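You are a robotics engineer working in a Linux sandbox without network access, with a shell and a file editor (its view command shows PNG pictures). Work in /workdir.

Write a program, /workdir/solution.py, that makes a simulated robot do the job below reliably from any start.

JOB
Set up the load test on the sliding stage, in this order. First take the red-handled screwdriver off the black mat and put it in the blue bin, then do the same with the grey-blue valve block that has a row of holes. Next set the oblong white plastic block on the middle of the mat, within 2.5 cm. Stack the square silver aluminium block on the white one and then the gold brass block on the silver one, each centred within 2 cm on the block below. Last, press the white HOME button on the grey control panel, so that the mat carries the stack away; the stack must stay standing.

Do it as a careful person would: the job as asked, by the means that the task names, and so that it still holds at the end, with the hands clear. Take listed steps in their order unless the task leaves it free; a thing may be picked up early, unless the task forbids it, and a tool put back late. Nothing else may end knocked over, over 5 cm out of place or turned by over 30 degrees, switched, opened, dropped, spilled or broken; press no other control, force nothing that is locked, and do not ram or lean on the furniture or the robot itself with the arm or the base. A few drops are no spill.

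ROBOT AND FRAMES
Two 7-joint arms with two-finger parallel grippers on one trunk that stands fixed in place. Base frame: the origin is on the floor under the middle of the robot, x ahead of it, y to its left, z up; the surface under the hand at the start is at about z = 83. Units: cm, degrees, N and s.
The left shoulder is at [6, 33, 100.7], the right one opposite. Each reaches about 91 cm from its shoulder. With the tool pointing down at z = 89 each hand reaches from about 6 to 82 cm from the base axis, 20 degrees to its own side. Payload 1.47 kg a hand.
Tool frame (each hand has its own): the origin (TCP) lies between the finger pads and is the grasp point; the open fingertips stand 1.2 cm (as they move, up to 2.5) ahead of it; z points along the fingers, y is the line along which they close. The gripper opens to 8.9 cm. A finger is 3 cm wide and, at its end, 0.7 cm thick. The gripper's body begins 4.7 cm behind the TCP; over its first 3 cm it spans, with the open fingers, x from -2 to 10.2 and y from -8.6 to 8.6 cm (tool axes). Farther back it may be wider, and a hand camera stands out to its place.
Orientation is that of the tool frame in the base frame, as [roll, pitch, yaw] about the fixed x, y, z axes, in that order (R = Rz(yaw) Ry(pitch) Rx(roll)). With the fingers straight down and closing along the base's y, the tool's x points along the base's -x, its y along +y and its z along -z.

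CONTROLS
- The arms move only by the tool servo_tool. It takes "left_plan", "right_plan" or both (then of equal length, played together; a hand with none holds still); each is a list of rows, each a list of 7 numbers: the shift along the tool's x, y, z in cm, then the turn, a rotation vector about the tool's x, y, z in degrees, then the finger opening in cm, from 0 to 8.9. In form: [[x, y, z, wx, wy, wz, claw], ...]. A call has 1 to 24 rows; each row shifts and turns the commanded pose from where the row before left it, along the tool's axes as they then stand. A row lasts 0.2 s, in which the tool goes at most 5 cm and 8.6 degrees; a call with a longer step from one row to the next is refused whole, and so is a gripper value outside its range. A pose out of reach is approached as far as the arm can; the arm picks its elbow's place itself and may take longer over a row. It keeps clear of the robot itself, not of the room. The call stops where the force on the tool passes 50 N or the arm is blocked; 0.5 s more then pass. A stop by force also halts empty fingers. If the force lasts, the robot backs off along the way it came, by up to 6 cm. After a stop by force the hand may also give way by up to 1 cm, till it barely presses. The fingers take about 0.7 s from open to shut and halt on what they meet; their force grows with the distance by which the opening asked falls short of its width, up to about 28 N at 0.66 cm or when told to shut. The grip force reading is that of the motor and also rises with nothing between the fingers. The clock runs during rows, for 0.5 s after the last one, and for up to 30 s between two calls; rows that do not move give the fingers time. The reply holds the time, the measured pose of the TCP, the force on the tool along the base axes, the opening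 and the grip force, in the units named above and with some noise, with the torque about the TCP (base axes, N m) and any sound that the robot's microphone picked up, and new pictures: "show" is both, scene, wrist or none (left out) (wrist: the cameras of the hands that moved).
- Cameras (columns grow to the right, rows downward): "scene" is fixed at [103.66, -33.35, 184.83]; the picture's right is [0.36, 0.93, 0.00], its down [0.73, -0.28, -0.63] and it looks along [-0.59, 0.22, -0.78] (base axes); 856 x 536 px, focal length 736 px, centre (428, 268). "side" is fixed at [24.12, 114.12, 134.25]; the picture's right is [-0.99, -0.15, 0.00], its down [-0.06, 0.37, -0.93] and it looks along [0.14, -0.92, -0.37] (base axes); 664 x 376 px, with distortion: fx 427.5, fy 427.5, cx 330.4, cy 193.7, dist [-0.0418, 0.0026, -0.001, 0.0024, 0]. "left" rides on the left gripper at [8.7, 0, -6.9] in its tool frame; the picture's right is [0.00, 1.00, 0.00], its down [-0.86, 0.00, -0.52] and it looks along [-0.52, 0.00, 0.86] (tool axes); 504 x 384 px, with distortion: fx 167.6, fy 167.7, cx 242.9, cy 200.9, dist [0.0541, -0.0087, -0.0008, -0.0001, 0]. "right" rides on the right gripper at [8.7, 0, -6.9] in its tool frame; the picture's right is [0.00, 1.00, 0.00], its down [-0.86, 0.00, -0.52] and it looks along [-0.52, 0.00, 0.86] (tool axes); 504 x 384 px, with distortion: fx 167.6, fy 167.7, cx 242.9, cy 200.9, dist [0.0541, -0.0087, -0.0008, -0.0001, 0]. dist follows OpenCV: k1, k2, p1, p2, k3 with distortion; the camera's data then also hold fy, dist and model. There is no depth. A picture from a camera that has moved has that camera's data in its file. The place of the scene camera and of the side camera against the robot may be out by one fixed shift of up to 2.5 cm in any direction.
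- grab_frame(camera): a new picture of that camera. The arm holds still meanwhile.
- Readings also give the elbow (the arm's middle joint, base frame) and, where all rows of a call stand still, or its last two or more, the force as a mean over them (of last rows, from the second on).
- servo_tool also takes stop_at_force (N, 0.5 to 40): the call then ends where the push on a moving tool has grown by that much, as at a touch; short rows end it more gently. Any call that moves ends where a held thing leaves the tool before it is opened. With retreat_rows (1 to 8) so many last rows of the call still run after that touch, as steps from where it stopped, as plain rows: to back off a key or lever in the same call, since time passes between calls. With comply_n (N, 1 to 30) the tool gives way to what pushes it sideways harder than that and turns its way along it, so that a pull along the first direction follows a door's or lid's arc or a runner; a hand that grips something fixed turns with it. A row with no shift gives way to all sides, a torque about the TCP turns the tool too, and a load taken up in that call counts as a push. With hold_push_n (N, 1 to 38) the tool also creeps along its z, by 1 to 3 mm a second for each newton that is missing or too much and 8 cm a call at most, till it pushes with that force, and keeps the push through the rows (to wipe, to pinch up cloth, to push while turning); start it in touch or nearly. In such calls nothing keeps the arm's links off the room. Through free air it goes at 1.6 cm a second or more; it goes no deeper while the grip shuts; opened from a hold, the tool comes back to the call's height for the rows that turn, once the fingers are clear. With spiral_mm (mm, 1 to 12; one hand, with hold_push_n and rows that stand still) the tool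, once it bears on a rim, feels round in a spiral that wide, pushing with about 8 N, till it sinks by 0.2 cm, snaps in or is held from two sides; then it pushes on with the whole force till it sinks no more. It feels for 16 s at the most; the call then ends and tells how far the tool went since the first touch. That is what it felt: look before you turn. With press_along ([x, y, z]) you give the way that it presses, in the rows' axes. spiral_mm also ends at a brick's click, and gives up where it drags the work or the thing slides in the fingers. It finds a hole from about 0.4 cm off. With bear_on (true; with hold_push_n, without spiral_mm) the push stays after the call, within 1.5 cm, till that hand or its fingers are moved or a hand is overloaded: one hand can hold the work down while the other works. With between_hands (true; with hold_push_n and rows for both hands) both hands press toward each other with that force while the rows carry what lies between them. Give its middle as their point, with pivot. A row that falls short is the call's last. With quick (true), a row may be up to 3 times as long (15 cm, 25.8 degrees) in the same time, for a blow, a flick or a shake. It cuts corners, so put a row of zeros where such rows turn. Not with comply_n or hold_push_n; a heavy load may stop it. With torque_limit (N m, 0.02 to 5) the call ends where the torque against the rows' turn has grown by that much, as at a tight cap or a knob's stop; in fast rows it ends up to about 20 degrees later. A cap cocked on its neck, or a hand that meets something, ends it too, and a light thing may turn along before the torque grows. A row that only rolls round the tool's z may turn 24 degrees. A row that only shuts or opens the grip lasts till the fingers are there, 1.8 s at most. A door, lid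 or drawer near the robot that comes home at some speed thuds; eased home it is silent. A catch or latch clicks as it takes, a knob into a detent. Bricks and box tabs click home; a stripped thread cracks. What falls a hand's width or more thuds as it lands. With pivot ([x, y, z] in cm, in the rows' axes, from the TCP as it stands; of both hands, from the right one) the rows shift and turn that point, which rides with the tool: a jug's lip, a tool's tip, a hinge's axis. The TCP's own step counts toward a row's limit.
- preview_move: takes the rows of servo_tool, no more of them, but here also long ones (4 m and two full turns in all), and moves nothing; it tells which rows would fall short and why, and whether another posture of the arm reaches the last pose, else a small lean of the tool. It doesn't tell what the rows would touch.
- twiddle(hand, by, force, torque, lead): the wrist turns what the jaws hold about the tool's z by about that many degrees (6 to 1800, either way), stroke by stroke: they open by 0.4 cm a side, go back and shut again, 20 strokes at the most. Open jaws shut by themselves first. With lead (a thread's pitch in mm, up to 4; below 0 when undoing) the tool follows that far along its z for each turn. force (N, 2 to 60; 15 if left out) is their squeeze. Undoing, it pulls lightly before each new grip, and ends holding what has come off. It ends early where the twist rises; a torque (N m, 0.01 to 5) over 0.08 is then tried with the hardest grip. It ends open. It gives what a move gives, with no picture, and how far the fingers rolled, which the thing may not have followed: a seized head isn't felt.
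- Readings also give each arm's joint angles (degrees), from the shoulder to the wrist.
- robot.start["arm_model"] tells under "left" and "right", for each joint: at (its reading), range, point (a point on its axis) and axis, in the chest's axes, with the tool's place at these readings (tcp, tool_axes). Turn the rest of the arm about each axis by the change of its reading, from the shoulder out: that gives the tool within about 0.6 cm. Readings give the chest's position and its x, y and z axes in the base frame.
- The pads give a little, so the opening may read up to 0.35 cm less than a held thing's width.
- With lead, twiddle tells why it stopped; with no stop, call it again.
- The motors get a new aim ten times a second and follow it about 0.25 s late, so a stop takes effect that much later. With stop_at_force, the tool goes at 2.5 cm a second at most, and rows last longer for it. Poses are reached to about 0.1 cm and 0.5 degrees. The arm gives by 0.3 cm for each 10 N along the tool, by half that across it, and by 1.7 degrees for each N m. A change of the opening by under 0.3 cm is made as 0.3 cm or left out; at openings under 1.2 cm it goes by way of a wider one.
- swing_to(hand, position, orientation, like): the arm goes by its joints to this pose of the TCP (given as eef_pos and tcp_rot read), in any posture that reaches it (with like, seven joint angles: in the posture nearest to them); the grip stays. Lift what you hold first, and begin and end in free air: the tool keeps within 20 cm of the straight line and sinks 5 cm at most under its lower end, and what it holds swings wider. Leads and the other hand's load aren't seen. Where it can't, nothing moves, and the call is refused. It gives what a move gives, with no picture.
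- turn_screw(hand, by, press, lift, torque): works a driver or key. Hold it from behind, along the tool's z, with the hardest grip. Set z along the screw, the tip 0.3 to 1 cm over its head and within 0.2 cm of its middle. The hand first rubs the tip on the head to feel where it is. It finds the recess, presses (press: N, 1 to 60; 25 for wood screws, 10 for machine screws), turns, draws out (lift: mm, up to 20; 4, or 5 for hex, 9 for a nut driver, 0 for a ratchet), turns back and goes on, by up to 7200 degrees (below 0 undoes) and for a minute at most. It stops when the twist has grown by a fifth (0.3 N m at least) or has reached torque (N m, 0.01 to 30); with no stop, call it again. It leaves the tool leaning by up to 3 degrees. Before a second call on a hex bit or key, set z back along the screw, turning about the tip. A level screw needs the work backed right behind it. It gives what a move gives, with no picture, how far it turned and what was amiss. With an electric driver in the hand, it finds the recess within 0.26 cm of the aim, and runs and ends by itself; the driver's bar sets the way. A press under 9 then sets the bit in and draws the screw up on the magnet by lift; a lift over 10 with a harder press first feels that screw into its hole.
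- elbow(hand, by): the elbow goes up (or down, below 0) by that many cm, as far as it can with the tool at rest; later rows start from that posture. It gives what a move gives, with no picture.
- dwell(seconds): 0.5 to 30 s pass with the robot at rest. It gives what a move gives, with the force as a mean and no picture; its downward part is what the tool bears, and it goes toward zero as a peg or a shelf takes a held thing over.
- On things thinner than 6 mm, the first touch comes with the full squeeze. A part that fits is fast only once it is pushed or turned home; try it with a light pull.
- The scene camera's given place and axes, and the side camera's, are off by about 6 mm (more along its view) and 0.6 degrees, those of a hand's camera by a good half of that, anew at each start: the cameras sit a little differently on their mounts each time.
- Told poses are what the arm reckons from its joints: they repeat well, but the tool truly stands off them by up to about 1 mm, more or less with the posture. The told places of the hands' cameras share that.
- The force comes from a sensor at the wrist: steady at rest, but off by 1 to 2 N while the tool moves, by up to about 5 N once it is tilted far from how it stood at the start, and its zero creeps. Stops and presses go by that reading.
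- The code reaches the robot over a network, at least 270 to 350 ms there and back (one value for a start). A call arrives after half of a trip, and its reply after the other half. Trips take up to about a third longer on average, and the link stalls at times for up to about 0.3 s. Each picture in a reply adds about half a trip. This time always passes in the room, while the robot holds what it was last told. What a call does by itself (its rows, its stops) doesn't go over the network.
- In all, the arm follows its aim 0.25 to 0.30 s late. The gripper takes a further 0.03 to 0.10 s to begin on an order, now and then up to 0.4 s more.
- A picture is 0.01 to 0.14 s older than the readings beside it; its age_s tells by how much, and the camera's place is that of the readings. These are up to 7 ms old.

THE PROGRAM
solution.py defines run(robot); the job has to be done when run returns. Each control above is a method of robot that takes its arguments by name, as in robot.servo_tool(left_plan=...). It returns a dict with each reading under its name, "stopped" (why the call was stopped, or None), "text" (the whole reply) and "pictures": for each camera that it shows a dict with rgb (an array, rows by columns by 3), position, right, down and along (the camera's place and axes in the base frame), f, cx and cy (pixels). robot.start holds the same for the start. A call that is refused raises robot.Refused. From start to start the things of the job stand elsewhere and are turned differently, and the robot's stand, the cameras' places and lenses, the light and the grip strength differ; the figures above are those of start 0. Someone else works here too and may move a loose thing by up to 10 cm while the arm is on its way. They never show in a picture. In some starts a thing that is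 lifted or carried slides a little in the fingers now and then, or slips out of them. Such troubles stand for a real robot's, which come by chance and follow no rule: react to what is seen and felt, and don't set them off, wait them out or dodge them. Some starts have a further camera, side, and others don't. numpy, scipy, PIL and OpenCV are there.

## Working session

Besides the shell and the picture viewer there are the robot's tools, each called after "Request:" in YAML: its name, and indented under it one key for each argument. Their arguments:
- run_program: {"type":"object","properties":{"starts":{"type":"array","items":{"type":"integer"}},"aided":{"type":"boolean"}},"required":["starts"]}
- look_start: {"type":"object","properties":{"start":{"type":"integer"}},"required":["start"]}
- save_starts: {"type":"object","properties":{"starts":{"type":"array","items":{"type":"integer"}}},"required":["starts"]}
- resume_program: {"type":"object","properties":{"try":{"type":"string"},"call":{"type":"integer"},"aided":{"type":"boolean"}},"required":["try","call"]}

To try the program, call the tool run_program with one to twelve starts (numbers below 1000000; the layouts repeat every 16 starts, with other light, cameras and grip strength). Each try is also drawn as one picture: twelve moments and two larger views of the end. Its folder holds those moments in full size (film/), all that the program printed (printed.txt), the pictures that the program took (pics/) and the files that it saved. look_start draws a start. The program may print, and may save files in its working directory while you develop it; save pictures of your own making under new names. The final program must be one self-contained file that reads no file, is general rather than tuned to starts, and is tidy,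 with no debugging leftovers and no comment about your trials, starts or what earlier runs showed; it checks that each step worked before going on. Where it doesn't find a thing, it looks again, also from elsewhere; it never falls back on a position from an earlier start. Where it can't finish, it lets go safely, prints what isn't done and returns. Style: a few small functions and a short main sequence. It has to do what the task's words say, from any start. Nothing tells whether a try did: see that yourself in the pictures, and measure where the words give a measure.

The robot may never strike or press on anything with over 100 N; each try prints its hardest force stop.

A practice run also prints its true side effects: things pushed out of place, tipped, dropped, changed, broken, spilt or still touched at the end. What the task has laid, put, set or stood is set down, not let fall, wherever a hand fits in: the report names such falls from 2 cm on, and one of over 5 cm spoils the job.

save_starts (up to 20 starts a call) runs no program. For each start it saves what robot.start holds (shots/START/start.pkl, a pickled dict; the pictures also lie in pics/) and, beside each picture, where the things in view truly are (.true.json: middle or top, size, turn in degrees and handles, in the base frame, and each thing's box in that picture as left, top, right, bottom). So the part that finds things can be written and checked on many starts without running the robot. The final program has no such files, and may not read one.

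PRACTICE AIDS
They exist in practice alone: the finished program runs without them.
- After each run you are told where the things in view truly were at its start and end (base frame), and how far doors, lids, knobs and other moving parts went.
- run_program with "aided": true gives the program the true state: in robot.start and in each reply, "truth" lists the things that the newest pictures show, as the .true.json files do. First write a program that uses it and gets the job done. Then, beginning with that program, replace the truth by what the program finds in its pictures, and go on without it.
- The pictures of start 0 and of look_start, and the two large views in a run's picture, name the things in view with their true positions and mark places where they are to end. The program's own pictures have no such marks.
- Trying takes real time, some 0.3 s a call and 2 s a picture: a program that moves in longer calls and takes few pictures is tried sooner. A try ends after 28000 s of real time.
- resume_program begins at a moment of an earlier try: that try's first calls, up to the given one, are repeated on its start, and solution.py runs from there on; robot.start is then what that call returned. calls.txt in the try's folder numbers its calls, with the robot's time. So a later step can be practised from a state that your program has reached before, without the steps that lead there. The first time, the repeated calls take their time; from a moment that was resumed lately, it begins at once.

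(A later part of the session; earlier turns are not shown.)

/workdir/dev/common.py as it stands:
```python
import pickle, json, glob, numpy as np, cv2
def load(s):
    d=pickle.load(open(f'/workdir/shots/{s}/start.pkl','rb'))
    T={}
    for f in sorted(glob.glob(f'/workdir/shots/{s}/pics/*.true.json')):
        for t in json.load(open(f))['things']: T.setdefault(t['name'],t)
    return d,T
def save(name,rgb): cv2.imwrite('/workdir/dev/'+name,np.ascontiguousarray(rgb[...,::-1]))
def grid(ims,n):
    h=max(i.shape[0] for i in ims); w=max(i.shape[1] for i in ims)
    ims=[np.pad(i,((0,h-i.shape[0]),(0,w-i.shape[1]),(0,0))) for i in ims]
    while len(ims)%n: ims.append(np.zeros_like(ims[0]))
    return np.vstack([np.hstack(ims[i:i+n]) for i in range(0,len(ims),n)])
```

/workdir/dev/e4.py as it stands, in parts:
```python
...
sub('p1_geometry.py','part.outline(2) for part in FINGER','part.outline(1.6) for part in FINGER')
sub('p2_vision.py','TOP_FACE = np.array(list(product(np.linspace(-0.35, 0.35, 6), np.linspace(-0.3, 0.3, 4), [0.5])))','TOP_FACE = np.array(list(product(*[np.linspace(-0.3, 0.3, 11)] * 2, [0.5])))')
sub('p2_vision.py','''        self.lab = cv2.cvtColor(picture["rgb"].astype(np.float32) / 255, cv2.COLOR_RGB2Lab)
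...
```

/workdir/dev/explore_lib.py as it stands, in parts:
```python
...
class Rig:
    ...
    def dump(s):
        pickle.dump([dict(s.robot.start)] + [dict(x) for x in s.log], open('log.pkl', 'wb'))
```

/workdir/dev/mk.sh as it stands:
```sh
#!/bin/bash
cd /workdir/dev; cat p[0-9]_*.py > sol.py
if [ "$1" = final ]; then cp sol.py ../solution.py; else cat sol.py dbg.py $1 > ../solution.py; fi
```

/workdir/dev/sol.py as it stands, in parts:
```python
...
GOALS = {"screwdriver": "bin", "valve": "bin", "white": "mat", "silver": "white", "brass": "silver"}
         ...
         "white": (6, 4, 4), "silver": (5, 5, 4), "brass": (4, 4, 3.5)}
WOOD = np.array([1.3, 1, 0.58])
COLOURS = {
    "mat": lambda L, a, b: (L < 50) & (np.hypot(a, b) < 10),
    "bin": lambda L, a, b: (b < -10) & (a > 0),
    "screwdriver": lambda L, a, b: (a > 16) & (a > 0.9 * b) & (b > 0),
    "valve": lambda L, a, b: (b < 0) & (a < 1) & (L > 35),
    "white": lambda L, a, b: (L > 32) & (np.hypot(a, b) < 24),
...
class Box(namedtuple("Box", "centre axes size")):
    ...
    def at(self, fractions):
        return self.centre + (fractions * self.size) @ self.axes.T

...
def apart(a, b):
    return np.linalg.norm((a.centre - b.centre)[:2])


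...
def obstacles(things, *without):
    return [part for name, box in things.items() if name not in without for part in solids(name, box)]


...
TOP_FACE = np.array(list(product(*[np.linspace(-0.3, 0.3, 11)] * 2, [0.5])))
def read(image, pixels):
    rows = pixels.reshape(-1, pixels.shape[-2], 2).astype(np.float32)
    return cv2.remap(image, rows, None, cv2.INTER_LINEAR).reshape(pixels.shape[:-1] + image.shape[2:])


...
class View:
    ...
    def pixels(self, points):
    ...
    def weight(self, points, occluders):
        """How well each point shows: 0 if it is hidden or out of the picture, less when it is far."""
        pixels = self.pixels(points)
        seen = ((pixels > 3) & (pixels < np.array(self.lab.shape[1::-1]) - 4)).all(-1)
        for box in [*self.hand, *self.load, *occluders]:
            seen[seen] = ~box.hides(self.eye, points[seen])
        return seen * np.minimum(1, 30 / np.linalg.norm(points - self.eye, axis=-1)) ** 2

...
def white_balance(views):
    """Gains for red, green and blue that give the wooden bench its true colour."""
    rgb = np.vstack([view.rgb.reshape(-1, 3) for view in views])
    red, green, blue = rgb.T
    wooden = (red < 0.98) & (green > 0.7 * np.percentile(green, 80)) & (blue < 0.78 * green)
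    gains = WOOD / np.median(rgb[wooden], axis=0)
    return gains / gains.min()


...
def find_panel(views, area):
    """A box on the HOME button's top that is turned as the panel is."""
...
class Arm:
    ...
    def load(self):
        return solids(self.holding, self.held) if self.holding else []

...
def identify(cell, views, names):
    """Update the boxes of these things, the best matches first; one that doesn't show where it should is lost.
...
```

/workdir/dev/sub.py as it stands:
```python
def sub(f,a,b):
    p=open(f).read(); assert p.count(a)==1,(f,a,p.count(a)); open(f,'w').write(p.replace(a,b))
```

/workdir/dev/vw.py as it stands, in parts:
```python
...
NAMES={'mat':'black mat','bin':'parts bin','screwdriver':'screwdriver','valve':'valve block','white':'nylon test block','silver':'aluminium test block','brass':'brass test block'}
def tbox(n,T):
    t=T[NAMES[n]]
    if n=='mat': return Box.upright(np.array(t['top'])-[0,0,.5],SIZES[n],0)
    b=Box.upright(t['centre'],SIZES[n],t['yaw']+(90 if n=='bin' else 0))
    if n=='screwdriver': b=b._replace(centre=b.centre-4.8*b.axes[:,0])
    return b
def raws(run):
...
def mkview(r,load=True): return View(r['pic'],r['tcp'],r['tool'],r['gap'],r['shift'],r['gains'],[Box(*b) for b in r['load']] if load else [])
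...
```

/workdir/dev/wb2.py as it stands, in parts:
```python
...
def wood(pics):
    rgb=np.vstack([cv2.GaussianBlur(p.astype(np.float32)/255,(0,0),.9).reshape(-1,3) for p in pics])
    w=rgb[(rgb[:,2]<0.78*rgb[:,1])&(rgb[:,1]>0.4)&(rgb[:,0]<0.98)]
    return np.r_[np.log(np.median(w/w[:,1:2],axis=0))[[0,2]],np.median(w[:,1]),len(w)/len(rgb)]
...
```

View /workdir/dev/z.png

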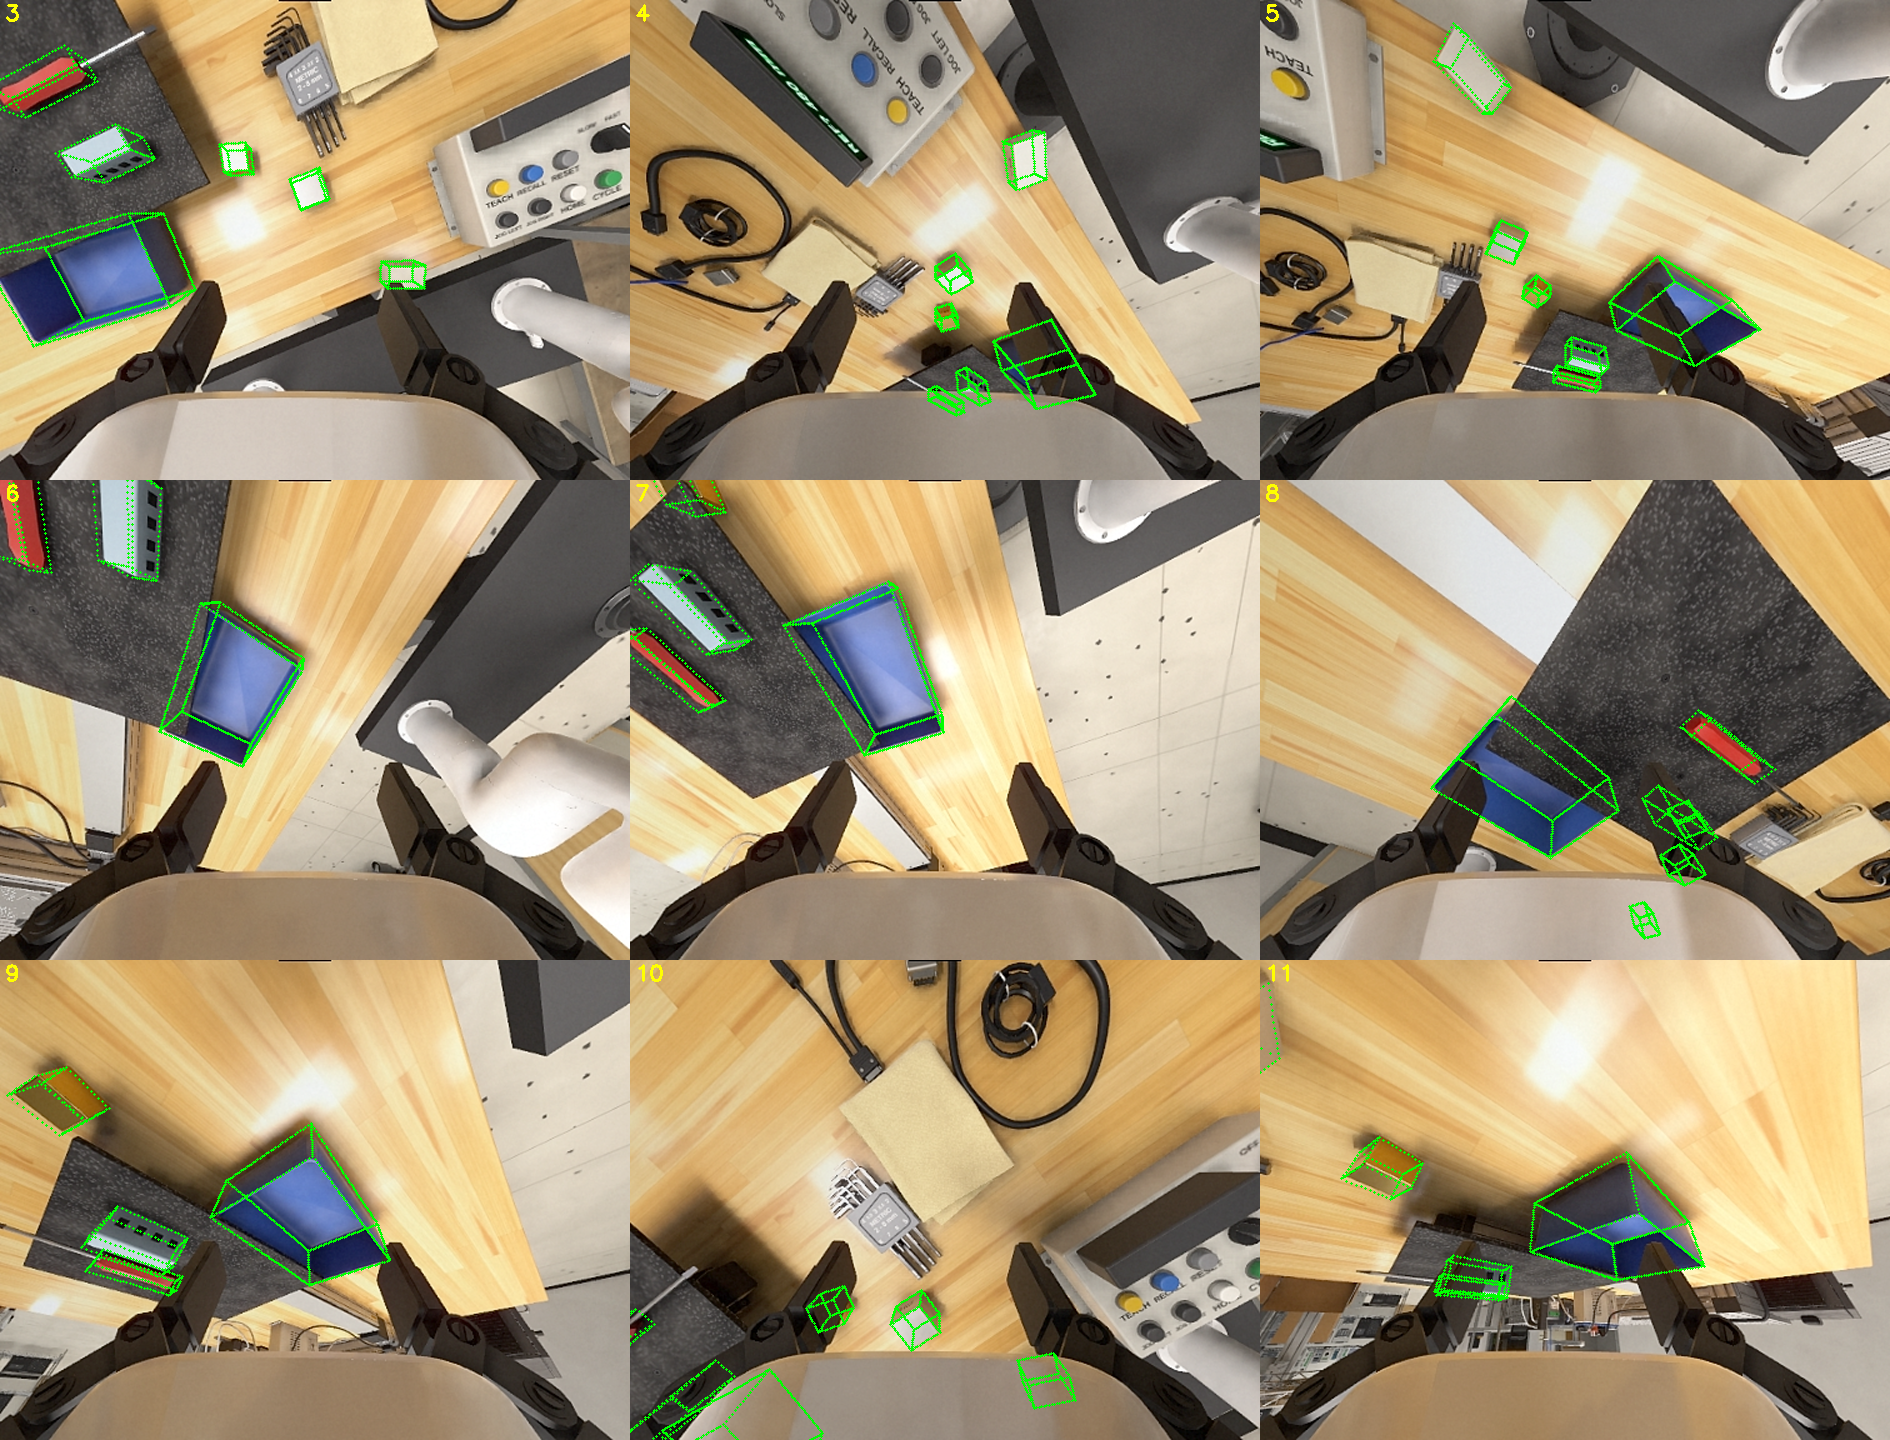

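```bash
cd /workdir/dev && cat > t11.py <<'EOF'
from vw import *
import pickle
out={}
for d in sorted(glob.glob('/workdir/runs/*/views.pkl')):
    run=d.split('/')[-2]
    if run<'008' or run[:3]=='012': continue
    R=raws(run)
    if len(R)<11: continue
    T=R[10]['truth']
    if any(NAMES[n] not in T for n in NAMES): continue
    th={n:tbox(n,T) for n in NAMES}
    V=[mkview(r) for r in R[3:11]]
    rec={'gains':V[0].gains}
    for n in NAMES:
        face=th[n].at(TOP_FACE*((1.4,1.4,1) if n=='mat' else 1)); occ=obstacles(th,n); px=[]; ws=[]
        for v in V:
            w=v.weight(face,occ); px.append(read(v.rgb,v.pixels(face))); ws.append(w)
        rec[n]=(np.array(px),np.array(ws))
    rec['small']=[cv2.resize(v.rgb,None,fx=.25,fy=.25,interpolation=cv2.INTER_NEAREST) for v in V[:5]]
    out[run]=rec
pickle.dump(out,open('colours.pkl','wb'))
EOF
python3 t11.py && cat > t12.py <<'EOF'
from vw import *
C=pickle.load(open('colours.pkl','rb'))
def lab(px,g): return cv2.cvtColor(np.float32(px*g).clip(0,1),cv2.COLOR_RGB2Lab)
def med(rec,n,g):
    px,w=rec[n]; l=lab(px,g)[w>0]; return np.median(l,0)
for run,rec in C.items():
    g=rec['gains']; px,w=rec['mat']; m=np.median(px[w>0],0); gm=m.max()/m
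    sh=lambda g:(COLOURS['valve'](*np.moveaxis(lab(rec['valve'][0],g),-1,0))*rec['valve'][1]).sum()/rec['valve'][1].sum()
    print(run[4:].ljust(9),g,gm,'raw',med(rec,'valve',1).round(),'wood',med(rec,'valve',g).round(),f'{sh(g):.2f}','mat',med(rec,'valve',gm).round(),f'{sh(gm):.2f}')
EOF
python3 t12.py
```

```text
start0    [1.13 1.07 1.  ] [1.   1.06 1.08] raw [80. -5. -9.] wood [86. -4. -0.] 0.64 mat [ 84.  -7. -12.] 1.00
start3    [1.   1.03 1.08] [1.  1.1 1.2] raw [76. -4. -3.] wood [79. -4. -8.] 0.99 mat [ 83.  -6. -14.] 1.00
start12   [1.09 1.04 1.  ] [1.   1.   1.01] raw [ 82.  -6. -11.] wood [85. -5. -6.] 0.87 mat [ 82.  -5. -12.] 0.96
start2    [1.01 1.   1.04] [1.   1.04 1.15] raw [65. -5. -4.] wood [66. -3. -7.] 0.97 mat [ 68.  -3. -14.] 0.97
start3    [1.   1.04 1.08] [1.  1.1 1.2] raw [79. -4. -3.] wood [81. -4. -9.] 1.00 mat [ 86.  -6. -12.] 1.00
start5    [1.   1.02 1.06] [1.   1.08 1.17] raw [85. -5. -4.] wood [87. -5. -8.] 1.00 mat [ 91.  -7. -13.] 1.00
start19   [1.03 1.01 1.  ] [1.   1.05 1.1 ] raw [68. -4. -8.] wood [69. -4. -6.] 0.95 mat [ 71.  -5. -13.] 0.97
start21   [1. 1. 1.] [1.   1.06 1.13] raw [68. -4. -5.] wood [68. -4. -5.] 0.95 mat [ 71.  -4. -12.] 0.99
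start28   [1.14 1.07 1.  ] [1.02 1.02 1.  ] raw [ 83.  -6. -11.] wood [89. -5. -4.] 0.94 mat [84. -6. -9.] 1.00
start7    [1.04 1.   1.  ] [1.   1.01 1.06] raw [84. -8. -8.] wood [84. -5. -7.] 0.96 mat [ 85.  -6. -13.] 0.98
start23   [1.08 1.04 1.  ] [1.   1.03 1.05] raw [70. -4. -9.] wood [73. -4. -5.] 0.93 mat [ 72.  -5. -12.] 0.95
start35   [1.01 1.01 1.  ] [1.   1.05 1.07] raw [67. -4. -8.] wood [68. -4. -7.] 0.97 mat [ 70.  -5. -11.] 0.98
start8    [1.01 1.   1.02] [1.   1.06 1.12] raw [77. -5. -6.] wood [78. -4. -7.] 0.93 mat [ 81.  -6. -14.] 0.95
start9    [1.06 1.03 1.  ] [1.   1.05 1.09] raw [85. -6. -8.] wood [87. -6. -4.] 0.76 mat [ 88.  -7. -14.] 1.00
start100  [1.   1.01 1.07] [1.   1.08 1.19] raw [77. -5. -3.] wood [78. -4. -8.] 0.92 mat [ 83.  -6. -15.] 0.95
start102  [1.   1.03 1.  ] [1.   1.1  1.14] raw [70. -2. -7.] wood [72. -5. -6.] 1.00 mat [ 76.  -6. -14.] 1.00
start104  [1.05 1.01 1.  ] [1.   1.04 1.08] raw [67. -5. -8.] wood [68. -3. -6.] 0.90 mat [ 69.  -5. -12.] 0.92
start106  [1.   1.02 1.05] [1.   1.09 1.19] raw [75. -4. -4.] wood [76. -4. -7.] 0.99 mat [ 81.  -5. -15.] 1.00
start97   [1.15 1.08 1.  ] [1.01 1.01 1.  ] raw [ 84.  -6. -11.] wood [90. -6. -1.] 0.85 mat [85. -7. -9.] 1.00
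start99   [1.09 1.07 1.  ] [1.   1.09 1.13] raw [85. -3. -7.] wood [90. -5.  0.] 0.42 mat [ 90.  -7. -14.] 0.95
start100  [1.   1.01 1.07] [1.   1.08 1.19] raw [77. -5. -2.] wood [78. -4. -8.] 0.88 mat [ 82.  -6. -15.] 0.96
start101  [1.02 1.   1.02] [1.   1.04 1.11] raw [68. -5. -6.] wood [69. -3. -7.] 0.98 mat [ 71.  -4. -13.] 1.00
start107  [1.08 1.04 1.  ] [1.   1.03 1.04] raw [79. -5. -9.] wood [82. -5. -5.] 1.00 mat [ 81.  -6. -12.] 1.00
start109  [1.   1.05 1.08] [1.   1.14 1.26] raw [66. -2. -2.] wood [68. -4. -5.] 0.86 mat [ 73.  -5. -14.] 0.86
start110  [1.   1.17 1.26] [1.   1.27 1.45] raw [72.  3.  3.] wood [81. -4. -8.] 0.95 mat [ 87.  -6. -17.] 1.00
start111  [1.   1.02 1.03] [1.   1.09 1.16] raw [80. -4. -6.] wood [81. -5. -8.] 0.86 mat [ 86.  -7. -14.] 0.89
start110  [1.   1.17 1.26] [1.   1.28 1.46] raw [71.  3.  3.] wood [80. -5. -8.] 1.00 mat [ 86.  -7. -17.] 1.00
start306  [1.02 1.   1.02] [1.   1.05 1.11] raw [74. -5. -6.] wood [74. -3. -7.] 1.00 mat [ 77.  -5. -13.] 1.00
start307  [1.04 1.   1.  ] [1.   1.03 1.07] raw [68. -5. -8.] wood [68. -3. -7.] 1.00 mat [ 70.  -5. -12.] 1.00
start311  [1. 1. 1.] [1.   1.08 1.14] raw [75. -3. -6.] wood [75. -3. -6.] 1.00 mat [ 80.  -6. -14.] 1.00
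start312  [1.06 1.03 1.  ] [1.   1.03 1.03] raw [ 83.  -4. -12.] wood [85. -4. -9.] 0.89 mat [ 84.  -6. -13.] 0.91
start313  [1.06 1.05 1.  ] [1.   1.04 1.03] raw [ 84.  -3. -13.] wood [87. -6. -7.] 0.95 mat [ 86.  -7. -12.] 1.00
start316  [1.1  1.04 1.  ] [1.   1.   1.02] raw [ 83.  -6. -11.] wood [87. -5. -6.] 0.97 mat [ 84.  -6. -14.] 0.99
start317  [1.03 1.03 1.  ] [1.   1.08 1.1 ] raw [78. -3. -8.] wood [80. -5. -5.] 1.00 mat [ 83.  -6. -13.] 1.00
start405  [1.01 1.01 1.  ] [1.   1.06 1.1 ] raw [85. -4. -7.] wood [85. -5. -6.] 1.00 mat [ 89.  -6. -12.] 1.00
start407  [1.24 1.1  1.  ] [1.09 1.04 1.  ] raw [ 83.  -7. -16.] wood [92. -6. -3.] 0.98 mat [ 87.  -6. -11.] 1.00
start408  [1.08 1.04 1.  ] [1.   1.04 1.05] raw [ 72.  -4. -10.] wood [75. -3. -6.] 0.93 mat [ 74.  -5. -12.] 0.97
start409  [1.12 1.05 1.  ] [1.   1.01 1.01] raw [ 74.  -5. -11.] wood [78. -4. -5.] 1.00 mat [ 75.  -5. -12.] 1.00
start412  [1.04 1.04 1.  ] [1.   1.07 1.07] raw [ 78.  -2. -11.] wood [81. -4. -7.] 0.91 mat [ 82.  -6. -13.] 1.00
start425  [1.   1.06 1.07] [1.   1.15 1.25] raw [76. -1. -4.] wood [79. -5. -5.] 0.96 mat [ 85.  -6. -16.] 0.99
start496  [1.05 1.01 1.  ] [1.   1.02 1.06] raw [58. -3. -5.] wood [59. -2. -4.] 0.68 mat [59. -3. -8.] 0.69
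start497  [1.07 1.02 1.  ] [1.   1.01 1.04] raw [ 83.  -7. -10.] wood [85. -5. -6.] 1.00 mat [ 84.  -6. -13.] 1.00
start498  [1.1  1.08 1.  ] [1.   1.04 1.03] raw [ 86.  -4. -11.] wood [91. -6. -2.] 0.89 mat [ 88.  -7. -10.] 0.97
start499  [1.01 1.03 1.  ] [1.   1.08 1.11] raw [78. -2. -8.] wood [80. -5. -6.] 0.96 mat [ 83.  -6. -13.] 1.00
start500  [1.   1.02 1.02] [1.   1.08 1.13] raw [86. -4. -7.] wood [87. -5. -8.] 0.98 mat [ 91.  -7. -13.] 1.00
start502  [1.17 1.09 1.  ] [1.11 1.07 1.  ] raw [ 60.  -3. -14.] wood [65. -4. -6.] 0.82 mat [64. -4. -9.] 0.91
start506  [1.09 1.05 1.  ] [1.   1.04 1.07] raw [85. -5. -9.] wood [89. -5. -3.] 0.66 mat [ 88.  -7. -13.] 0.95
start507  [1.19 1.09 1.  ] [1.09 1.04 1.  ] raw [ 70.  -5. -15.] wood [76. -5. -5.] 0.99 mat [ 72.  -5. -11.] 0.98
start509  [1.07 1.05 1.  ] [1.   1.08 1.1 ] raw [88. -4. -7.] wood [91. -5. -1.] 0.91 mat [ 93.  -9. -10.] 0.98
start510  [1.   1.04 1.05] [1.   1.11 1.19] raw [79. -2. -4.] wood [81. -5. -6.] 0.90 mat [ 85.  -5. -15.] 0.90
start511  [1.   1.01 1.03] [1.   1.06 1.13] raw [81. -5. -7.] wood [82. -4. -9.] 1.00 mat [ 85.  -5. -15.] 1.00
start515  [1.18 1.1  1.  ] [1.08 1.06 1.  ] raw [ 78.  -4. -17.] wood [85. -6. -5.] 1.00 mat [ 82.  -6. -11.] 1.00
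start496  [1.05 1.01 1.  ] [1.   1.01 1.05] raw [63. -4. -7.] wood [64. -2. -6.] 0.75 mat [ 64.  -3. -11.] 0.81
start498  [1.1  1.08 1.  ] [1.   1.05 1.03] raw [ 84.  -4. -11.] wood [90. -6. -3.] 0.73 mat [ 87.  -7. -10.] 1.00
start592  [1.01 1.   1.03] [1.   1.06 1.18] raw [77. -6. -2.] wood [77. -4. -5.] 0.93 mat [ 81.  -4. -15.] 0.96
start594  [1.   1.04 1.04] [1.   1.09 1.14] raw [97. -4. -3.] wood [98. -5. -2.] 1.00 mat [98. -6. -2.] 1.00
start595  [1.12 1.07 1.  ] [1.04 1.03 1.  ] raw [ 65.  -4. -13.] wood [69. -4. -6.] 0.98 mat [ 67.  -4. -11.] 0.98
start597  [1.06 1.   1.03] [1.   1.   1.08] raw [70. -6. -5.] wood [71. -2. -7.] 0.92 mat [ 70.  -4. -12.] 0.98
start599  [1.   1.   1.01] [1.   1.07 1.12] raw [69. -4. -7.] wood [69. -3. -7.] 1.00 mat [ 73.  -6. -12.] 1.00
start600  [1.17 1.11 1.  ] [1.08 1.07 1.  ] raw [ 82.  -4. -15.] wood [90. -6. -3.] 0.87 mat [87. -7. -8.] 0.91
start601  [1.   1.   1.02] [1.   1.07 1.17] raw [82. -6. -4.] wood [82. -5. -6.] 0.98 mat [ 86.  -6. -15.] 0.99
start604  [1.05 1.05 1.  ] [1.   1.07 1.07] raw [84. -4. -8.] wood [87. -5. -3.] 0.92 mat [88. -8. -7.] 0.99
start605  [1.16 1.09 1.  ] [1.   1.02 1.  ] raw [ 78.  -4. -13.] wood [84. -5. -3.] 0.96 mat [ 78.  -6. -11.] 0.99
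start617  [1.01 1.   1.  ] [1.   1.05 1.09] raw [75. -4. -8.] wood [75. -3. -8.] 0.98 mat [ 78.  -5. -13.] 0.99
start713  [1.15 1.09 1.  ] [1.   1.06 1.1 ] raw [81. -4. -7.] wood [87. -4.  3.] 0.00 mat [ 85.  -6. -13.] 0.93
```

```bash
cd /workdir/dev && cat > t13.py <<'EOF'
from vw import *
C=pickle.load(open('colours.pkl','rb'))
def lab(px,g): return cv2.cvtColor(np.float32(px*g).clip(0,1),cv2.COLOR_RGB2Lab)
def med(rec,n,g):
    px,w=rec[n]; l=lab(px,g)[w>0]; return np.median(l,0)
def wooden(rec):
    rgb=np.vstack([s.reshape(-1,3) for s in rec['small']]); red,green,blue=rgb.T
    return rgb[(red < 0.98) & (green > 0.7 * np.percentile(green, 80)) & (blue < 0.78 * green)]
def cur(rec): return 1/np.median(wooden(rec),0)
def sat(q):
    def f(rec):
        w=wooden(rec); r=w[:,2]/w[:,0]; return 1/np.median(w[r<np.percentile(r,q)],0)
    return f
def mat(rec):
    px,w=rec['mat']; return 1/np.median(px[w>0],0)
def palm(rec): return 1/np.median(np.vstack([s[84:94,40:85].reshape(-1,3) for s in rec['small']]),0)
def blend(*fs): return lambda rec: np.exp(np.mean([np.log(f(rec)) for f in fs],0))
for name,f in dict(cur=cur,sat50=sat(50),sat20=sat(20),sat5=sat(5),mat=mat,palm=palm,curmat=blend(cur,mat),satmat=blend(sat(20),mat)).items():
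    G=np.array([f(r) for r in C.values()]); G/=G[:,1:2]
    ref=np.array([r['gains']/r['gains'][1] for r in C.values()])
    k=np.median(ref/G,0); G=G*k; G/=G.min(1,keepdims=True)
    print(name,'target',k)
    for n in ('valve','white','mat'):
        M=np.array([med(r,n,g) for r,g in zip(C.values(),G)])
        print('   ',n,'a',np.percentile(M[:,1],[0,5,50,95,100]).round(1),'b',np.percentile(M[:,2],[0,5,50,95,100]).round(1),'sd',M[:,1:].std(0),'713',M[-1].round(1))
EOF
python3 t13.py
```

```text
cur target [1.3  1.   0.58]
    valve a [-6.4 -5.9 -4.5 -3.  -1.7] b [-9.2 -8.4 -5.9 -1.3  2.8] sd [0.99 2.36] 713 [87.3 -3.8  2.8]
    white a [-4.1 -2.5  0.1  1.6  2.8] b [-0.1  7.9 11.8 15.1 19.8] sd [1.22 2.62] 713 [91.3  2.8 19.8]
    mat a [0.5 0.6 1.  1.6 1.9] b [0.7 1.5 2.2 3.6 5.1] sd [0.28 0.74] 713 [24.2  1.8  5.1]
sat50 target [1.35 1.   0.53]
    valve a [-6.3 -6.  -4.3 -3.  -2.1] b [-9.2 -8.5 -6.3 -1.7 -1.1] sd [0.86 2.12] 713 [84.7 -4.7 -1.1]
    white a [-4.3 -2.4  0.4  0.9  1.1] b [-0.1  7.9 11.6 15.1 16.2] sd [1.06 2.44] 713 [88.4  0.9 16. ]
    mat a [0.3 0.5 0.9 1.4 1.7] b [0.8 1.5 2.2 3.5 4.1] sd [0.27 0.6 ] 713 [23.3  1.2  3.6]
sat20 target [1.39 1.   0.5 ]
    valve a [-5.9 -5.6 -4.3 -3.1 -2.5] b [-9.6 -8.3 -5.9 -2.3 -0.6] sd [0.74 2.02] 713 [85.1 -4.7 -0.6]
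    white a [-4.3 -2.4  0.3  1.1  1.2] b [-0.1  7.7 11.8 15.4 16.5] sd [1.05 2.59] 713 [88.8  1.1 16.5]
    mat a [0.2 0.5 1.  1.5 1.9] b [0.8 1.4 2.3 3.4 3.8] sd [0.32 0.56] 713 [23.4  1.3  3.8]
sat5 target [1.42 1.   0.47]
    valve a [-6.4 -5.8 -4.5 -3.3 -2.5] b [-9.5 -8.5 -5.5 -2.   0.4] sd [0.8  2.04] 713 [84.4 -4.1 -1.5]
    white a [-4.4 -2.5  0.1  1.2  1.5] b [-0.1  7.3 12.  15.  15.9] sd [1.15 2.63] 713 [88.1  1.5 15.6]
    mat a [0.1 0.4 0.9 1.4 2. ] b [1.  1.5 2.3 3.3 3.6] sd [0.37 0.56] 713 [23.2  1.4  3.5]
mat target [1.07 1.   0.95]
    valve a [-6.  -5.7 -4.4 -2.6 -1.7] b [-9.9 -8.1 -6.1 -2.9 -1. ] sd [0.91 1.67] 713 [81.9 -4.7 -5.5]
    white a [-2.9 -2.5  0.1  1.5  2. ] b [-0.1  7.5 11.7 14.1 14.8] sd [1.25 2.31] 713 [85.2 -0.2 11.8]
    mat a [0.7 0.8 0.9 1.2 1.3] b [1.7 1.8 2.2 2.7 2.9] sd [0.12 0.28] 713 [22.3  0.9  2.1]
palm target [1.19 1.   0.8 ]
    valve a [-7.  -6.3 -4.2 -1.6 -0.9] b [-17.  -14.   -5.1  -1.3  -0.1] sd [1.34 3.97] 713 [84.4 -5.7 -1.5]
    white a [-4.6 -2.5 -0.1  2.8  4.3] b [-1.7  4.6 11.9 17.3 19.3] sd [1.71 4.25] 713 [88.1 -0.3 15.5]
    mat a [0.  0.2 1.  1.7 3.1] b [-1.  -0.4  2.2  4.   4.2] sd [0.52 1.32] 713 [23.2  0.8  3.5]
curmat target [1.18 1.   0.74]
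    valve a [-6.1 -5.7 -4.6 -2.8 -1.7] b [-9.2 -8.1 -6.1 -2.5 -1.4] sd [0.9 1.8] 713 [84.5 -4.4 -1.4]
    white a [-3.6 -2.5  0.2  1.3  1.5] b [-0.1  7.9 11.8 14.5 15.7] sd [1.13 2.28] 713 [88.2  1.2 15.7]
    mat a [0.6 0.7 1.  1.2 1.4] b [1.2 1.7 2.2 3.  3.6] sd [0.14 0.44] 713 [23.2  1.3  3.6]
satmat target [1.22 1.   0.69]
    valve a [-5.6 -5.4 -4.3 -2.8 -2.1] b [-9.8 -8.1 -5.9 -3.2 -0.9] sd [0.73 1.7 ] 713 [83.4 -4.7 -3.1]
    white a [-3.8 -2.4  0.3  1.   1.2] b [-0.1  7.9 11.7 14.1 15. ] sd [1.04 2.33] 713 [86.9  0.4 14.1]
    mat a [0.5 0.7 0.9 1.3 1.4] b [1.2 1.7 2.2 2.9 3.1] sd [0.18 0.35] 713 [22.9  1.   2.9]
```

```bash
cd /workdir/dev && cat > t14.py <<'EOF'
from vw import *
C=pickle.load(open('colours.pkl','rb'))
def lab(px,g): return cv2.cvtColor(np.float32(px*g).clip(0,1),cv2.COLOR_RGB2Lab)
def wb(rec):
    rgb=np.vstack([s.reshape(-1,3) for s in rec['small']]); red,green,blue=rgb.T
    w=rgb[(red < 0.98) & (green > 0.7 * np.percentile(green, 80)) & (blue < 0.78 * green)]
    r=w[:,2]/w[:,0]; g=np.array([1.37,1,.515])/np.median(w[r<np.percentile(r,35)],0); return g/g.min()
G={k:wb(r) for k,r in C.items()}
P=[(1,1,1),(1,1,1.07),(1.07,1.07,1),(1.04,1,1),(1,1.04,1.04),(1,1.03,1),(1.03,1,1.03)]
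print(P)
def show(n,f,tag=''):
    out=[]
    for p in P:
        s=[]
        for k,rec in C.items():
            px,w=rec[n]; g=G[k]*p; g=g/g.min(); s.append((f(*np.moveaxis(lab(px,g),-1,0))*w).sum()/w.sum())
        out.append('%.2f/%.2f'%tuple(np.percentile(s,[0,10])))
    print((n+tag).ljust(14),*out)
for n in NAMES: show(n,COLOURS[n])
show('valve',lambda L,a,b:(b<3)&(a<1)&(L>35),' b<3')
show('valve',lambda L,a,b:(b+a<1)&(a<1)&(L>35),' b+a<1')
show('valve',lambda L,a,b:(b<5)&(a<1)&(L>35),' b<5')
for n in ('white','silver','mat'):
    show(n,lambda L,a,b:(b<0)&(a<1)&(L>35),' as v0'); show(n,lambda L,a,b:(b<5)&(a<1)&(L>35),' as v5')
EOF
python3 t14.py
```

```text
[(1, 1, 1), (1, 1, 1.07), (1.07, 1.07, 1), (1.04, 1, 1), (1, 1.04, 1.04), (1, 1.03, 1), (1.03, 1, 1.03)]
mat            0.95/0.98 0.96/0.98 0.90/0.96 0.95/0.98 0.95/0.98 0.95/0.98 0.95/0.98
bin            0.96/0.99 0.96/0.99 0.95/0.98 0.96/0.99 0.96/0.99 0.96/0.99 0.96/0.99
screwdriver    0.47/0.80 0.47/0.80 0.48/0.81 0.49/0.81 0.45/0.79 0.46/0.79 0.48/0.81
valve          0.61/0.76 0.69/0.88 0.00/0.00 0.15/0.73 0.68/0.83 0.00/0.48 0.68/0.85
white          0.97/1.00 0.99/1.00 0.53/0.96 0.96/1.00 0.97/1.00 0.96/1.00 0.97/1.00
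silver         nan/nan nan/nan nan/nan nan/nan nan/nan nan/nan nan/nan
brass          0.90/0.98 0.76/0.93 0.90/0.99 0.90/0.98 0.90/0.97 0.90/0.99 0.87/0.96
valve b<3      0.68/0.90 0.70/0.90 0.00/0.23 0.68/0.86 0.68/0.90 0.68/0.85 0.69/0.86
valve b+a<1    0.68/0.89 0.69/0.89 0.68/0.85 0.68/0.85 0.69/0.90 0.69/0.89 0.68/0.86
valve b<5      0.69/0.90 0.70/0.90 0.03/0.62 0.69/0.87 0.69/0.91 0.69/0.89 0.69/0.87
white as v0    0.00/0.00 0.00/0.00 0.00/0.00 0.00/0.00 0.00/0.00 0.00/0.00 0.00/0.00
white as v5    0.00/0.00 0.00/0.00 0.00/0.00 0.00/0.00 0.00/0.00 0.00/0.00 0.00/0.00
silver as v0   nan/nan nan/nan nan/nan nan/nan nan/nan nan/nan nan/nan
silver as v5   nan/nan nan/nan nan/nan nan/nan nan/nan nan/nan nan/nan
mat as v0      0.00/0.00 0.00/0.00 0.00/0.00 0.00/0.00 0.00/0.00 0.00/0.00 0.00/0.00
mat as v5      0.00/0.00 0.00/0.00 0.00/0.00 0.00/0.00 0.00/0.00 0.00/0.00 0.00/0.00/workdir/dev/t14.py:16: RuntimeWarning: invalid value encountered in scalar divide
  px,w=rec[n]; g=G[k]*p; g=g/g.min(); s.append((f(*np.moveaxis(lab(px,g),-1,0))*w).sum()/w.sum())
```

```bash
cd /workdir/dev && sed -i 's/np.percentile(s,\[0,10\])/np.nanpercentile(s,[0,10])/' t14.py && python3 t14.py 2>/dev/null | grep silver; nproc; python3 - <<'EOF'
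from sub import sub
import glob
f1=[f for f in glob.glob('p[0-9]_*.py') if 'WOOD = ' in open(f).read()][0]
sub(f1,'WOOD = np.array([1.3, 1, 0.58])','WOOD = np.array([1.37, 1, 0.515])')
sub(f1,'"valve": lambda L, a, b: (b < 0) & (a < 1) & (L > 35),','"valve": lambda L, a, b: (a + b < 1) & (a < 1) & (L > 35),')
sub('p2_vision.py','''    """Gains for red, green and blue that give the wooden bench its true colour."""''','''    """Gains for red, green and blue that give the wooden bench its true colour where it has least glare."""''')
sub('p2_vision.py','''    wooden = (red < 0.98) & (green > 0.7 * np.percentile(green, 80)) & (blue < 0.78 * green)
    gains = WOOD / np.median(rgb[wooden], axis=0)
''','''    wood = rgb[(red < 0.98) & (green > 0.7 * np.percentile(green, 80)) & (blue < 0.78 * green)]
    glare = wood[:, 2] / wood[:, 0]
    gains = WOOD / np.median(wood[glare < np.percentile(glare, 35)], axis=0)
''')
EOF
cp sol.py sol_old.py; ./mk.sh; ls ../runs | grep -E "^0(1[3-9]|21)" | tr '\n' ' '
```

```text
silver         0.87/0.98 0.90/0.99 0.40/0.80 0.85/0.96 0.88/0.98 0.85/0.96 0.88/0.98
silver as v0   0.00/0.00 0.00/0.00 0.00/0.00 0.00/0.00 0.00/0.00 0.00/0.00 0.00/0.00
silver as v5   0.00/0.00 0.00/0.00 0.00/0.00 0.00/0.00 0.00/0.00 0.00/0.00 0.00/0.00
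2
013_start100 013_start102 013_start104 013_start106 013_start97 013_start99 014_start100 014_start101 014_start107 014_start109 014_start110 014_start111 016_start110 016_start306 016_start307 016_start311 016_start312 016_start313 016_start316 016_start317 017_start405 017_start407 017_start408 017_start409 017_start412 017_start425 018_start496 018_start497 018_start498 018_start499 018_start500 018_start502 018_start506 018_start507 018_start509 018_start510 018_start511 018_start515 019_start496 019_start498 019_start592 019_start594 019_start595 019_start597 019_start599 019_start600 019_start601 019_start604 019_start605 019_start617 021_start713 
```

```bash
cd /workdir/dev && cat > t15.py <<'EOF'
from vw import *
import types, sol
for run in sys.argv[1:]:
    R=raws(run); A=[mkview(r) for r in R[:11]]; T=R[10]['truth']
    cell=types.SimpleNamespace(things={},lost={})
    p=cell.things['panel']=find_panel(A[:8],((10,60),(-70,-10)))
    identify(cell,A[:8],['mat']); identify(cell,A[:8],['bin'])
    S={}
    def c(cell,views,n,f=candidates): S[n]=f(cell,views,n); return S[n]
    sol.candidates=c; d=identify(cell,A,list(GOALS)); sol.candidates=candidates
    out=[f"panel {np.linalg.norm((p.centre-tbox('mat',T).centre)[:2]-[-37.5,-63.2]):.1f}"]
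    for n in GOALS:
        if NAMES[n] not in T: continue
        t=tbox(n,T); free=[q for q,b in S[n] if all(apart(b,tbox(o,T))>3 for o in GOALS if NAMES[o] in T)]
        flag='MISSING' if n not in cell.things else 'WRONG' if apart(cell.things[n],t)>1.2 else ''
        out.append(f"{n[:3]} {max([q for q,b in S[n] if apart(b,t)<2],default=0):.2f}/{max([q for q,b in S[n] if apart(b,t)>=2],default=0):.2f}/{max(free,default=0):.2f}{flag}")
    print(run[4:].ljust(9),*out,flush=True)
EOF
L=$(ls ../runs | grep -E "^0(1[346789]|21)" | sort -t_ -k2 -u); A=$(echo "$L" | sed -n '1~2p'); B=$(echo "$L" | sed -n '2~2p'); (OMP_NUM_THREADS=1 python3 t15.py $A > a.txt 2>&1 &  OMP_NUM_THREADS=1 python3 t15.py $B > b.txt 2>&1; wait); cat a.txt b.txt
```

```text
Still running in the background as job /tmp/bash_jobs.1000/03c3c2834004 (pid 7917).
```

```bash
cd /workdir/dev && cat a.txt b.txt
```

```text
start100  panel 0.2 scr 0.83/0.09/0.09 val 0.87/0.19/0.11 whi 0.98/0.43/0.38 sil 1.07/0.28/0.16 bra 0.99/0.35/0.10
start102  panel 0.4 scr 0.87/-0.02/-0.02 val 1.01/0.13/0.08 whi 1.04/0.42/0.42 sil 1.09/0.35/0.13 bra 0.97/0.39/0.14
start106  panel 0.0 scr 1.03/-0.00/-0.03 val 0.90/0.28/0.12 whi 1.10/0.35/0.26 sil 1.11/0.28/0.12 bra 0.97/0.42/0.18
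start109  panel 0.0 scr 0.86/0.09/0.09 val 0.93/0.22/0.06 whi 1.12/0.53/0.31 sil 1.02/0.30/0.11 bra 0.92/0.67/0.24
start111  panel 0.2 scr 0.87/0.09/0.09 val 0.91/0.16/0.16 whi 1.09/0.41/0.31 sil 0.81/0.27/0.17 bra 0.82/0.41/0.04
start307  panel 0.0 scr 0.91/0.18/0.18 val 0.89/0.07/0.07 whi 1.04/0.32/0.32 sil 0.75/0.26/0.10 bra 1.04/0.41/0.36
start312  panel 0.4 scr 1.10/0.09/0.09 val 0.98/0.23/0.13 whi 1.04/0.56/0.25 sil 1.05/0.34/0.20 bra 0.97/0.38/0.27
start316  panel 0.2 scr 1.02/-0.03/-0.03 val 1.03/0.12/0.06 whi 1.08/0.45/0.26 sil 1.00/0.40/0.21 bra 1.05/0.37/0.21
start405  panel 0.4 scr 0.86/0.13/0.13 val 0.96/0.05/0.05 whi 1.04/0.34/0.34 sil 1.11/0.28/0.18 bra 0.92/0.38/0.14
start408  panel 0.2 scr 0.94/0.09/0.09 val 0.95/0.17/0.01 whi 1.07/0.57/0.39 sil 1.10/0.26/0.18 bra 1.00/0.28/0.22
start412  panel 0.2 scr 0.96/0.11/0.11 val 0.92/0.20/0.20 whi 1.14/0.37/0.37 sil 1.04/0.41/0.18 bra 1.12/0.61/0.33
start496  panel 0.6 scr 0.70/0.54/0.09 val 0.53/0.06/0.06MISSING whi 0.59/0.44/0.39MISSING sil 0.73/0.27/0.10 bra 0.66/0.25/0.25
start498  panel 0.2 scr 0.81/0.07/0.07 val 0.94/0.16/0.16 whi 1.05/0.46/0.21 sil 0.94/0.21/0.15 bra 0.90/0.26/0.26
start500  panel 0.4 scr 0.92/0.09/0.09 val 0.94/0.06/0.06 whi 1.04/0.36/0.31 sil 1.04/0.33/0.20 bra 0.97/0.58/0.28
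start506  panel 0.4 scr 0.86/0.18/0.18 val 0.90/0.16/0.16 whi 1.13/0.48/0.24 sil 1.08/0.24/0.24 bra 1.04/0.42/0.28
start509  panel 0.0 scr 1.12/0.16/0.16 val 1.11/0.17/0.03 whi 1.23/0.54/0.28 sil 1.10/0.28/0.17 bra 0.84/0.58/0.15
start511  panel 0.5 scr 0.91/0.09/0.09 val 0.93/0.13/0.13 whi 1.05/0.51/0.20 sil 0.91/0.33/0.11 bra 1.01/0.44/0.21
start592  panel 0.0 scr 0.99/0.11/0.11 val 0.72/0.08/0.08 whi 0.95/0.38/0.36 sil 1.04/0.20/0.11 bra 0.91/0.36/0.36
start595  panel 0.4 scr 0.90/0.44/0.09 val 0.85/0.16/0.15 whi 0.93/0.23/0.23 sil 0.00/0.37/0.33MISSING bra 0.99/0.32/0.20
start599  panel 0.2 scr 0.84/0.09/0.09 val 0.95/0.18/0.18 whi 1.16/0.35/0.35 sil 0.87/0.29/0.20 bra 1.01/0.51/0.19
start601  panel 0.4 scr 1.04/0.00/0.00 val 1.00/0.30/0.00 whi 0.97/0.56/0.34 sil 1.01/0.34/0.27 bra 0.83/0.42/0.06
start605  panel 0.4 scr 1.02/0.09/0.09 val 1.06/0.28/0.02 whi 1.19/0.45/0.29 sil 1.06/0.18/0.18 bra 0.85/0.58/0.27
start713  panel 0.0 scr 0.93/0.10/0.10 val 1.05/0.18/-0.01 whi 1.15/0.60/0.33 sil 1.06/0.30/0.30 bra 1.02/0.79/0.10
start99   panel 0.6 scr 0.92/0.09/0.09 val 0.96/0.08/0.01 whi 0.99/0.28/0.28 sil 0.78/0.30/0.13 bra 0.95/0.36/0.27
start101  panel 0.4 scr 1.14/0.09/0.09 val 1.03/0.08/0.04 whi 1.06/0.38/0.30 sil 1.11/0.45/0.45 bra 0.93/0.29/0.12
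start104  panel 0.0 scr 0.95/0.53/0.09 val 0.95/0.21/0.03 whi 1.03/0.35/0.30 sil 1.06/0.23/0.13 bra 1.01/0.33/0.18
start107  panel 0.0 scr 0.90/0.01/0.01 val 0.94/0.32/0.07 whi 1.18/0.70/0.31 sil 0.99/0.39/0.18 bra 0.99/0.80/0.18
start110  panel 0.2 scr 1.05/0.09/0.09 val 1.04/0.26/0.13 whi 1.06/0.40/0.32 sil 1.11/0.34/0.18 bra 0.93/0.41/0.22
start306  panel 0.8 scr 0.99/0.04/0.04 val 1.08/0.30/0.06 whi 0.97/0.52/0.05 sil 0.89/0.34/0.16 bra 0.62/0.37/0.19
start311  panel 0.4 scr 0.90/0.09/0.09 val 0.99/0.19/0.07 whi 1.15/0.35/0.34 sil 0.75/0.30/0.19 bra 0.94/0.52/0.17
start313  panel 0.0 scr 1.03/-0.00/-0.00 val 0.85/0.13/0.13 whi 1.09/0.34/0.29 sil 0.99/0.34/0.18 bra 1.00/0.46/0.18
start317  panel 0.0 scr 0.93/0.16/0.16 val 1.03/0.26/0.01 whi 1.26/0.52/0.29 sil 1.12/0.28/0.26 bra 0.91/0.62/0.29
start407  panel 0.2 scr 0.89/0.56/0.09 val 1.03/0.23/0.09 whi 1.19/0.32/0.16 sil 0.91/0.30/0.30 bra 1.08/0.44/0.18
start409  panel 0.4 scr 1.06/-0.03/-0.03 val 1.00/0.17/0.07 whi 1.13/0.40/0.26 sil 1.02/0.36/0.23 bra 0.95/0.47/0.20
start425  panel 0.2 scr 0.89/-0.03/-0.03 val 0.99/0.32/0.00 whi 1.03/0.50/0.38 sil 0.98/0.36/0.15 bra 0.85/0.40/0.20
start497  panel 0.2 scr 0.75/0.03/0.03 val 1.00/0.16/0.08 whi 1.12/0.32/0.24 sil 1.07/0.18/0.18 bra 0.99/0.36/0.30
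start499  panel 0.6 scr 0.95/0.09/0.09 val 0.92/0.06/0.06 whi 0.95/0.31/0.31 sil 0.68/0.26/0.26 bra 1.01/0.39/0.39
start502  panel 0.4 scr 0.87/0.09/0.09 val 0.78/0.41/0.41 whi 0.94/0.37/0.37 sil 0.95/0.26/0.25 bra 0.91/0.34/0.25
start507  panel 0.4 scr 0.83/0.04/0.04 val 0.73/0.05/0.05 whi 1.01/0.47/0.31 sil 0.82/0.25/0.25 bra 0.77/0.48/0.23
start510  panel 0.2 scr 0.95/0.09/0.09 val 0.94/0.14/0.14 whi 1.03/0.46/0.30 sil 1.02/0.37/0.15 bra 0.92/0.41/0.08
start515  panel 0.5 scr 0.89/0.09/0.09 val 0.96/0.10/0.10 whi 1.00/0.25/0.25 sil 0.73/0.35/0.35 bra 0.93/0.37/0.18
start594  panel 0.6 scr 0.85/-0.01/-0.01 val 0.94/0.24/0.11 whi 0.92/0.37/0.28 sil 0.91/0.48/0.23 bra 0.75/0.44/0.27
start597  panel 0.2 scr 0.70/0.01/0.01 val 0.82/0.15/0.15 whi 1.11/0.52/0.35 sil 1.07/0.34/0.34 bra 0.94/0.30/0.30
start600  panel 0.0 scr 1.01/0.09/0.09 val 0.98/0.21/0.02 whi 1.05/0.50/0.33 sil 0.83/0.38/0.22 bra 0.85/0.67/0.10
start604  panel 0.5 scr 1.10/-0.05/-0.05 val 1.04/0.24/0.24 whi 0.98/0.55/0.30 sil 0.83/0.33/0.23 bra 0.95/0.45/0.26
start617  panel 0.6 scr 1.00/0.10/0.10 val 0.97/0.29/0.01 whi 0.98/0.53/0.30 sil 0.93/0.16/0.16 bra 0.85/0.40/0.18
start97   panel 0.2 scr 0.84/-0.02/-0.02WRONG val 0.96/0.08/0.04 whi 1.09/0.41/0.25 sil 1.07/0.41/0.21 bra 1.07/0.36/0.33
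```

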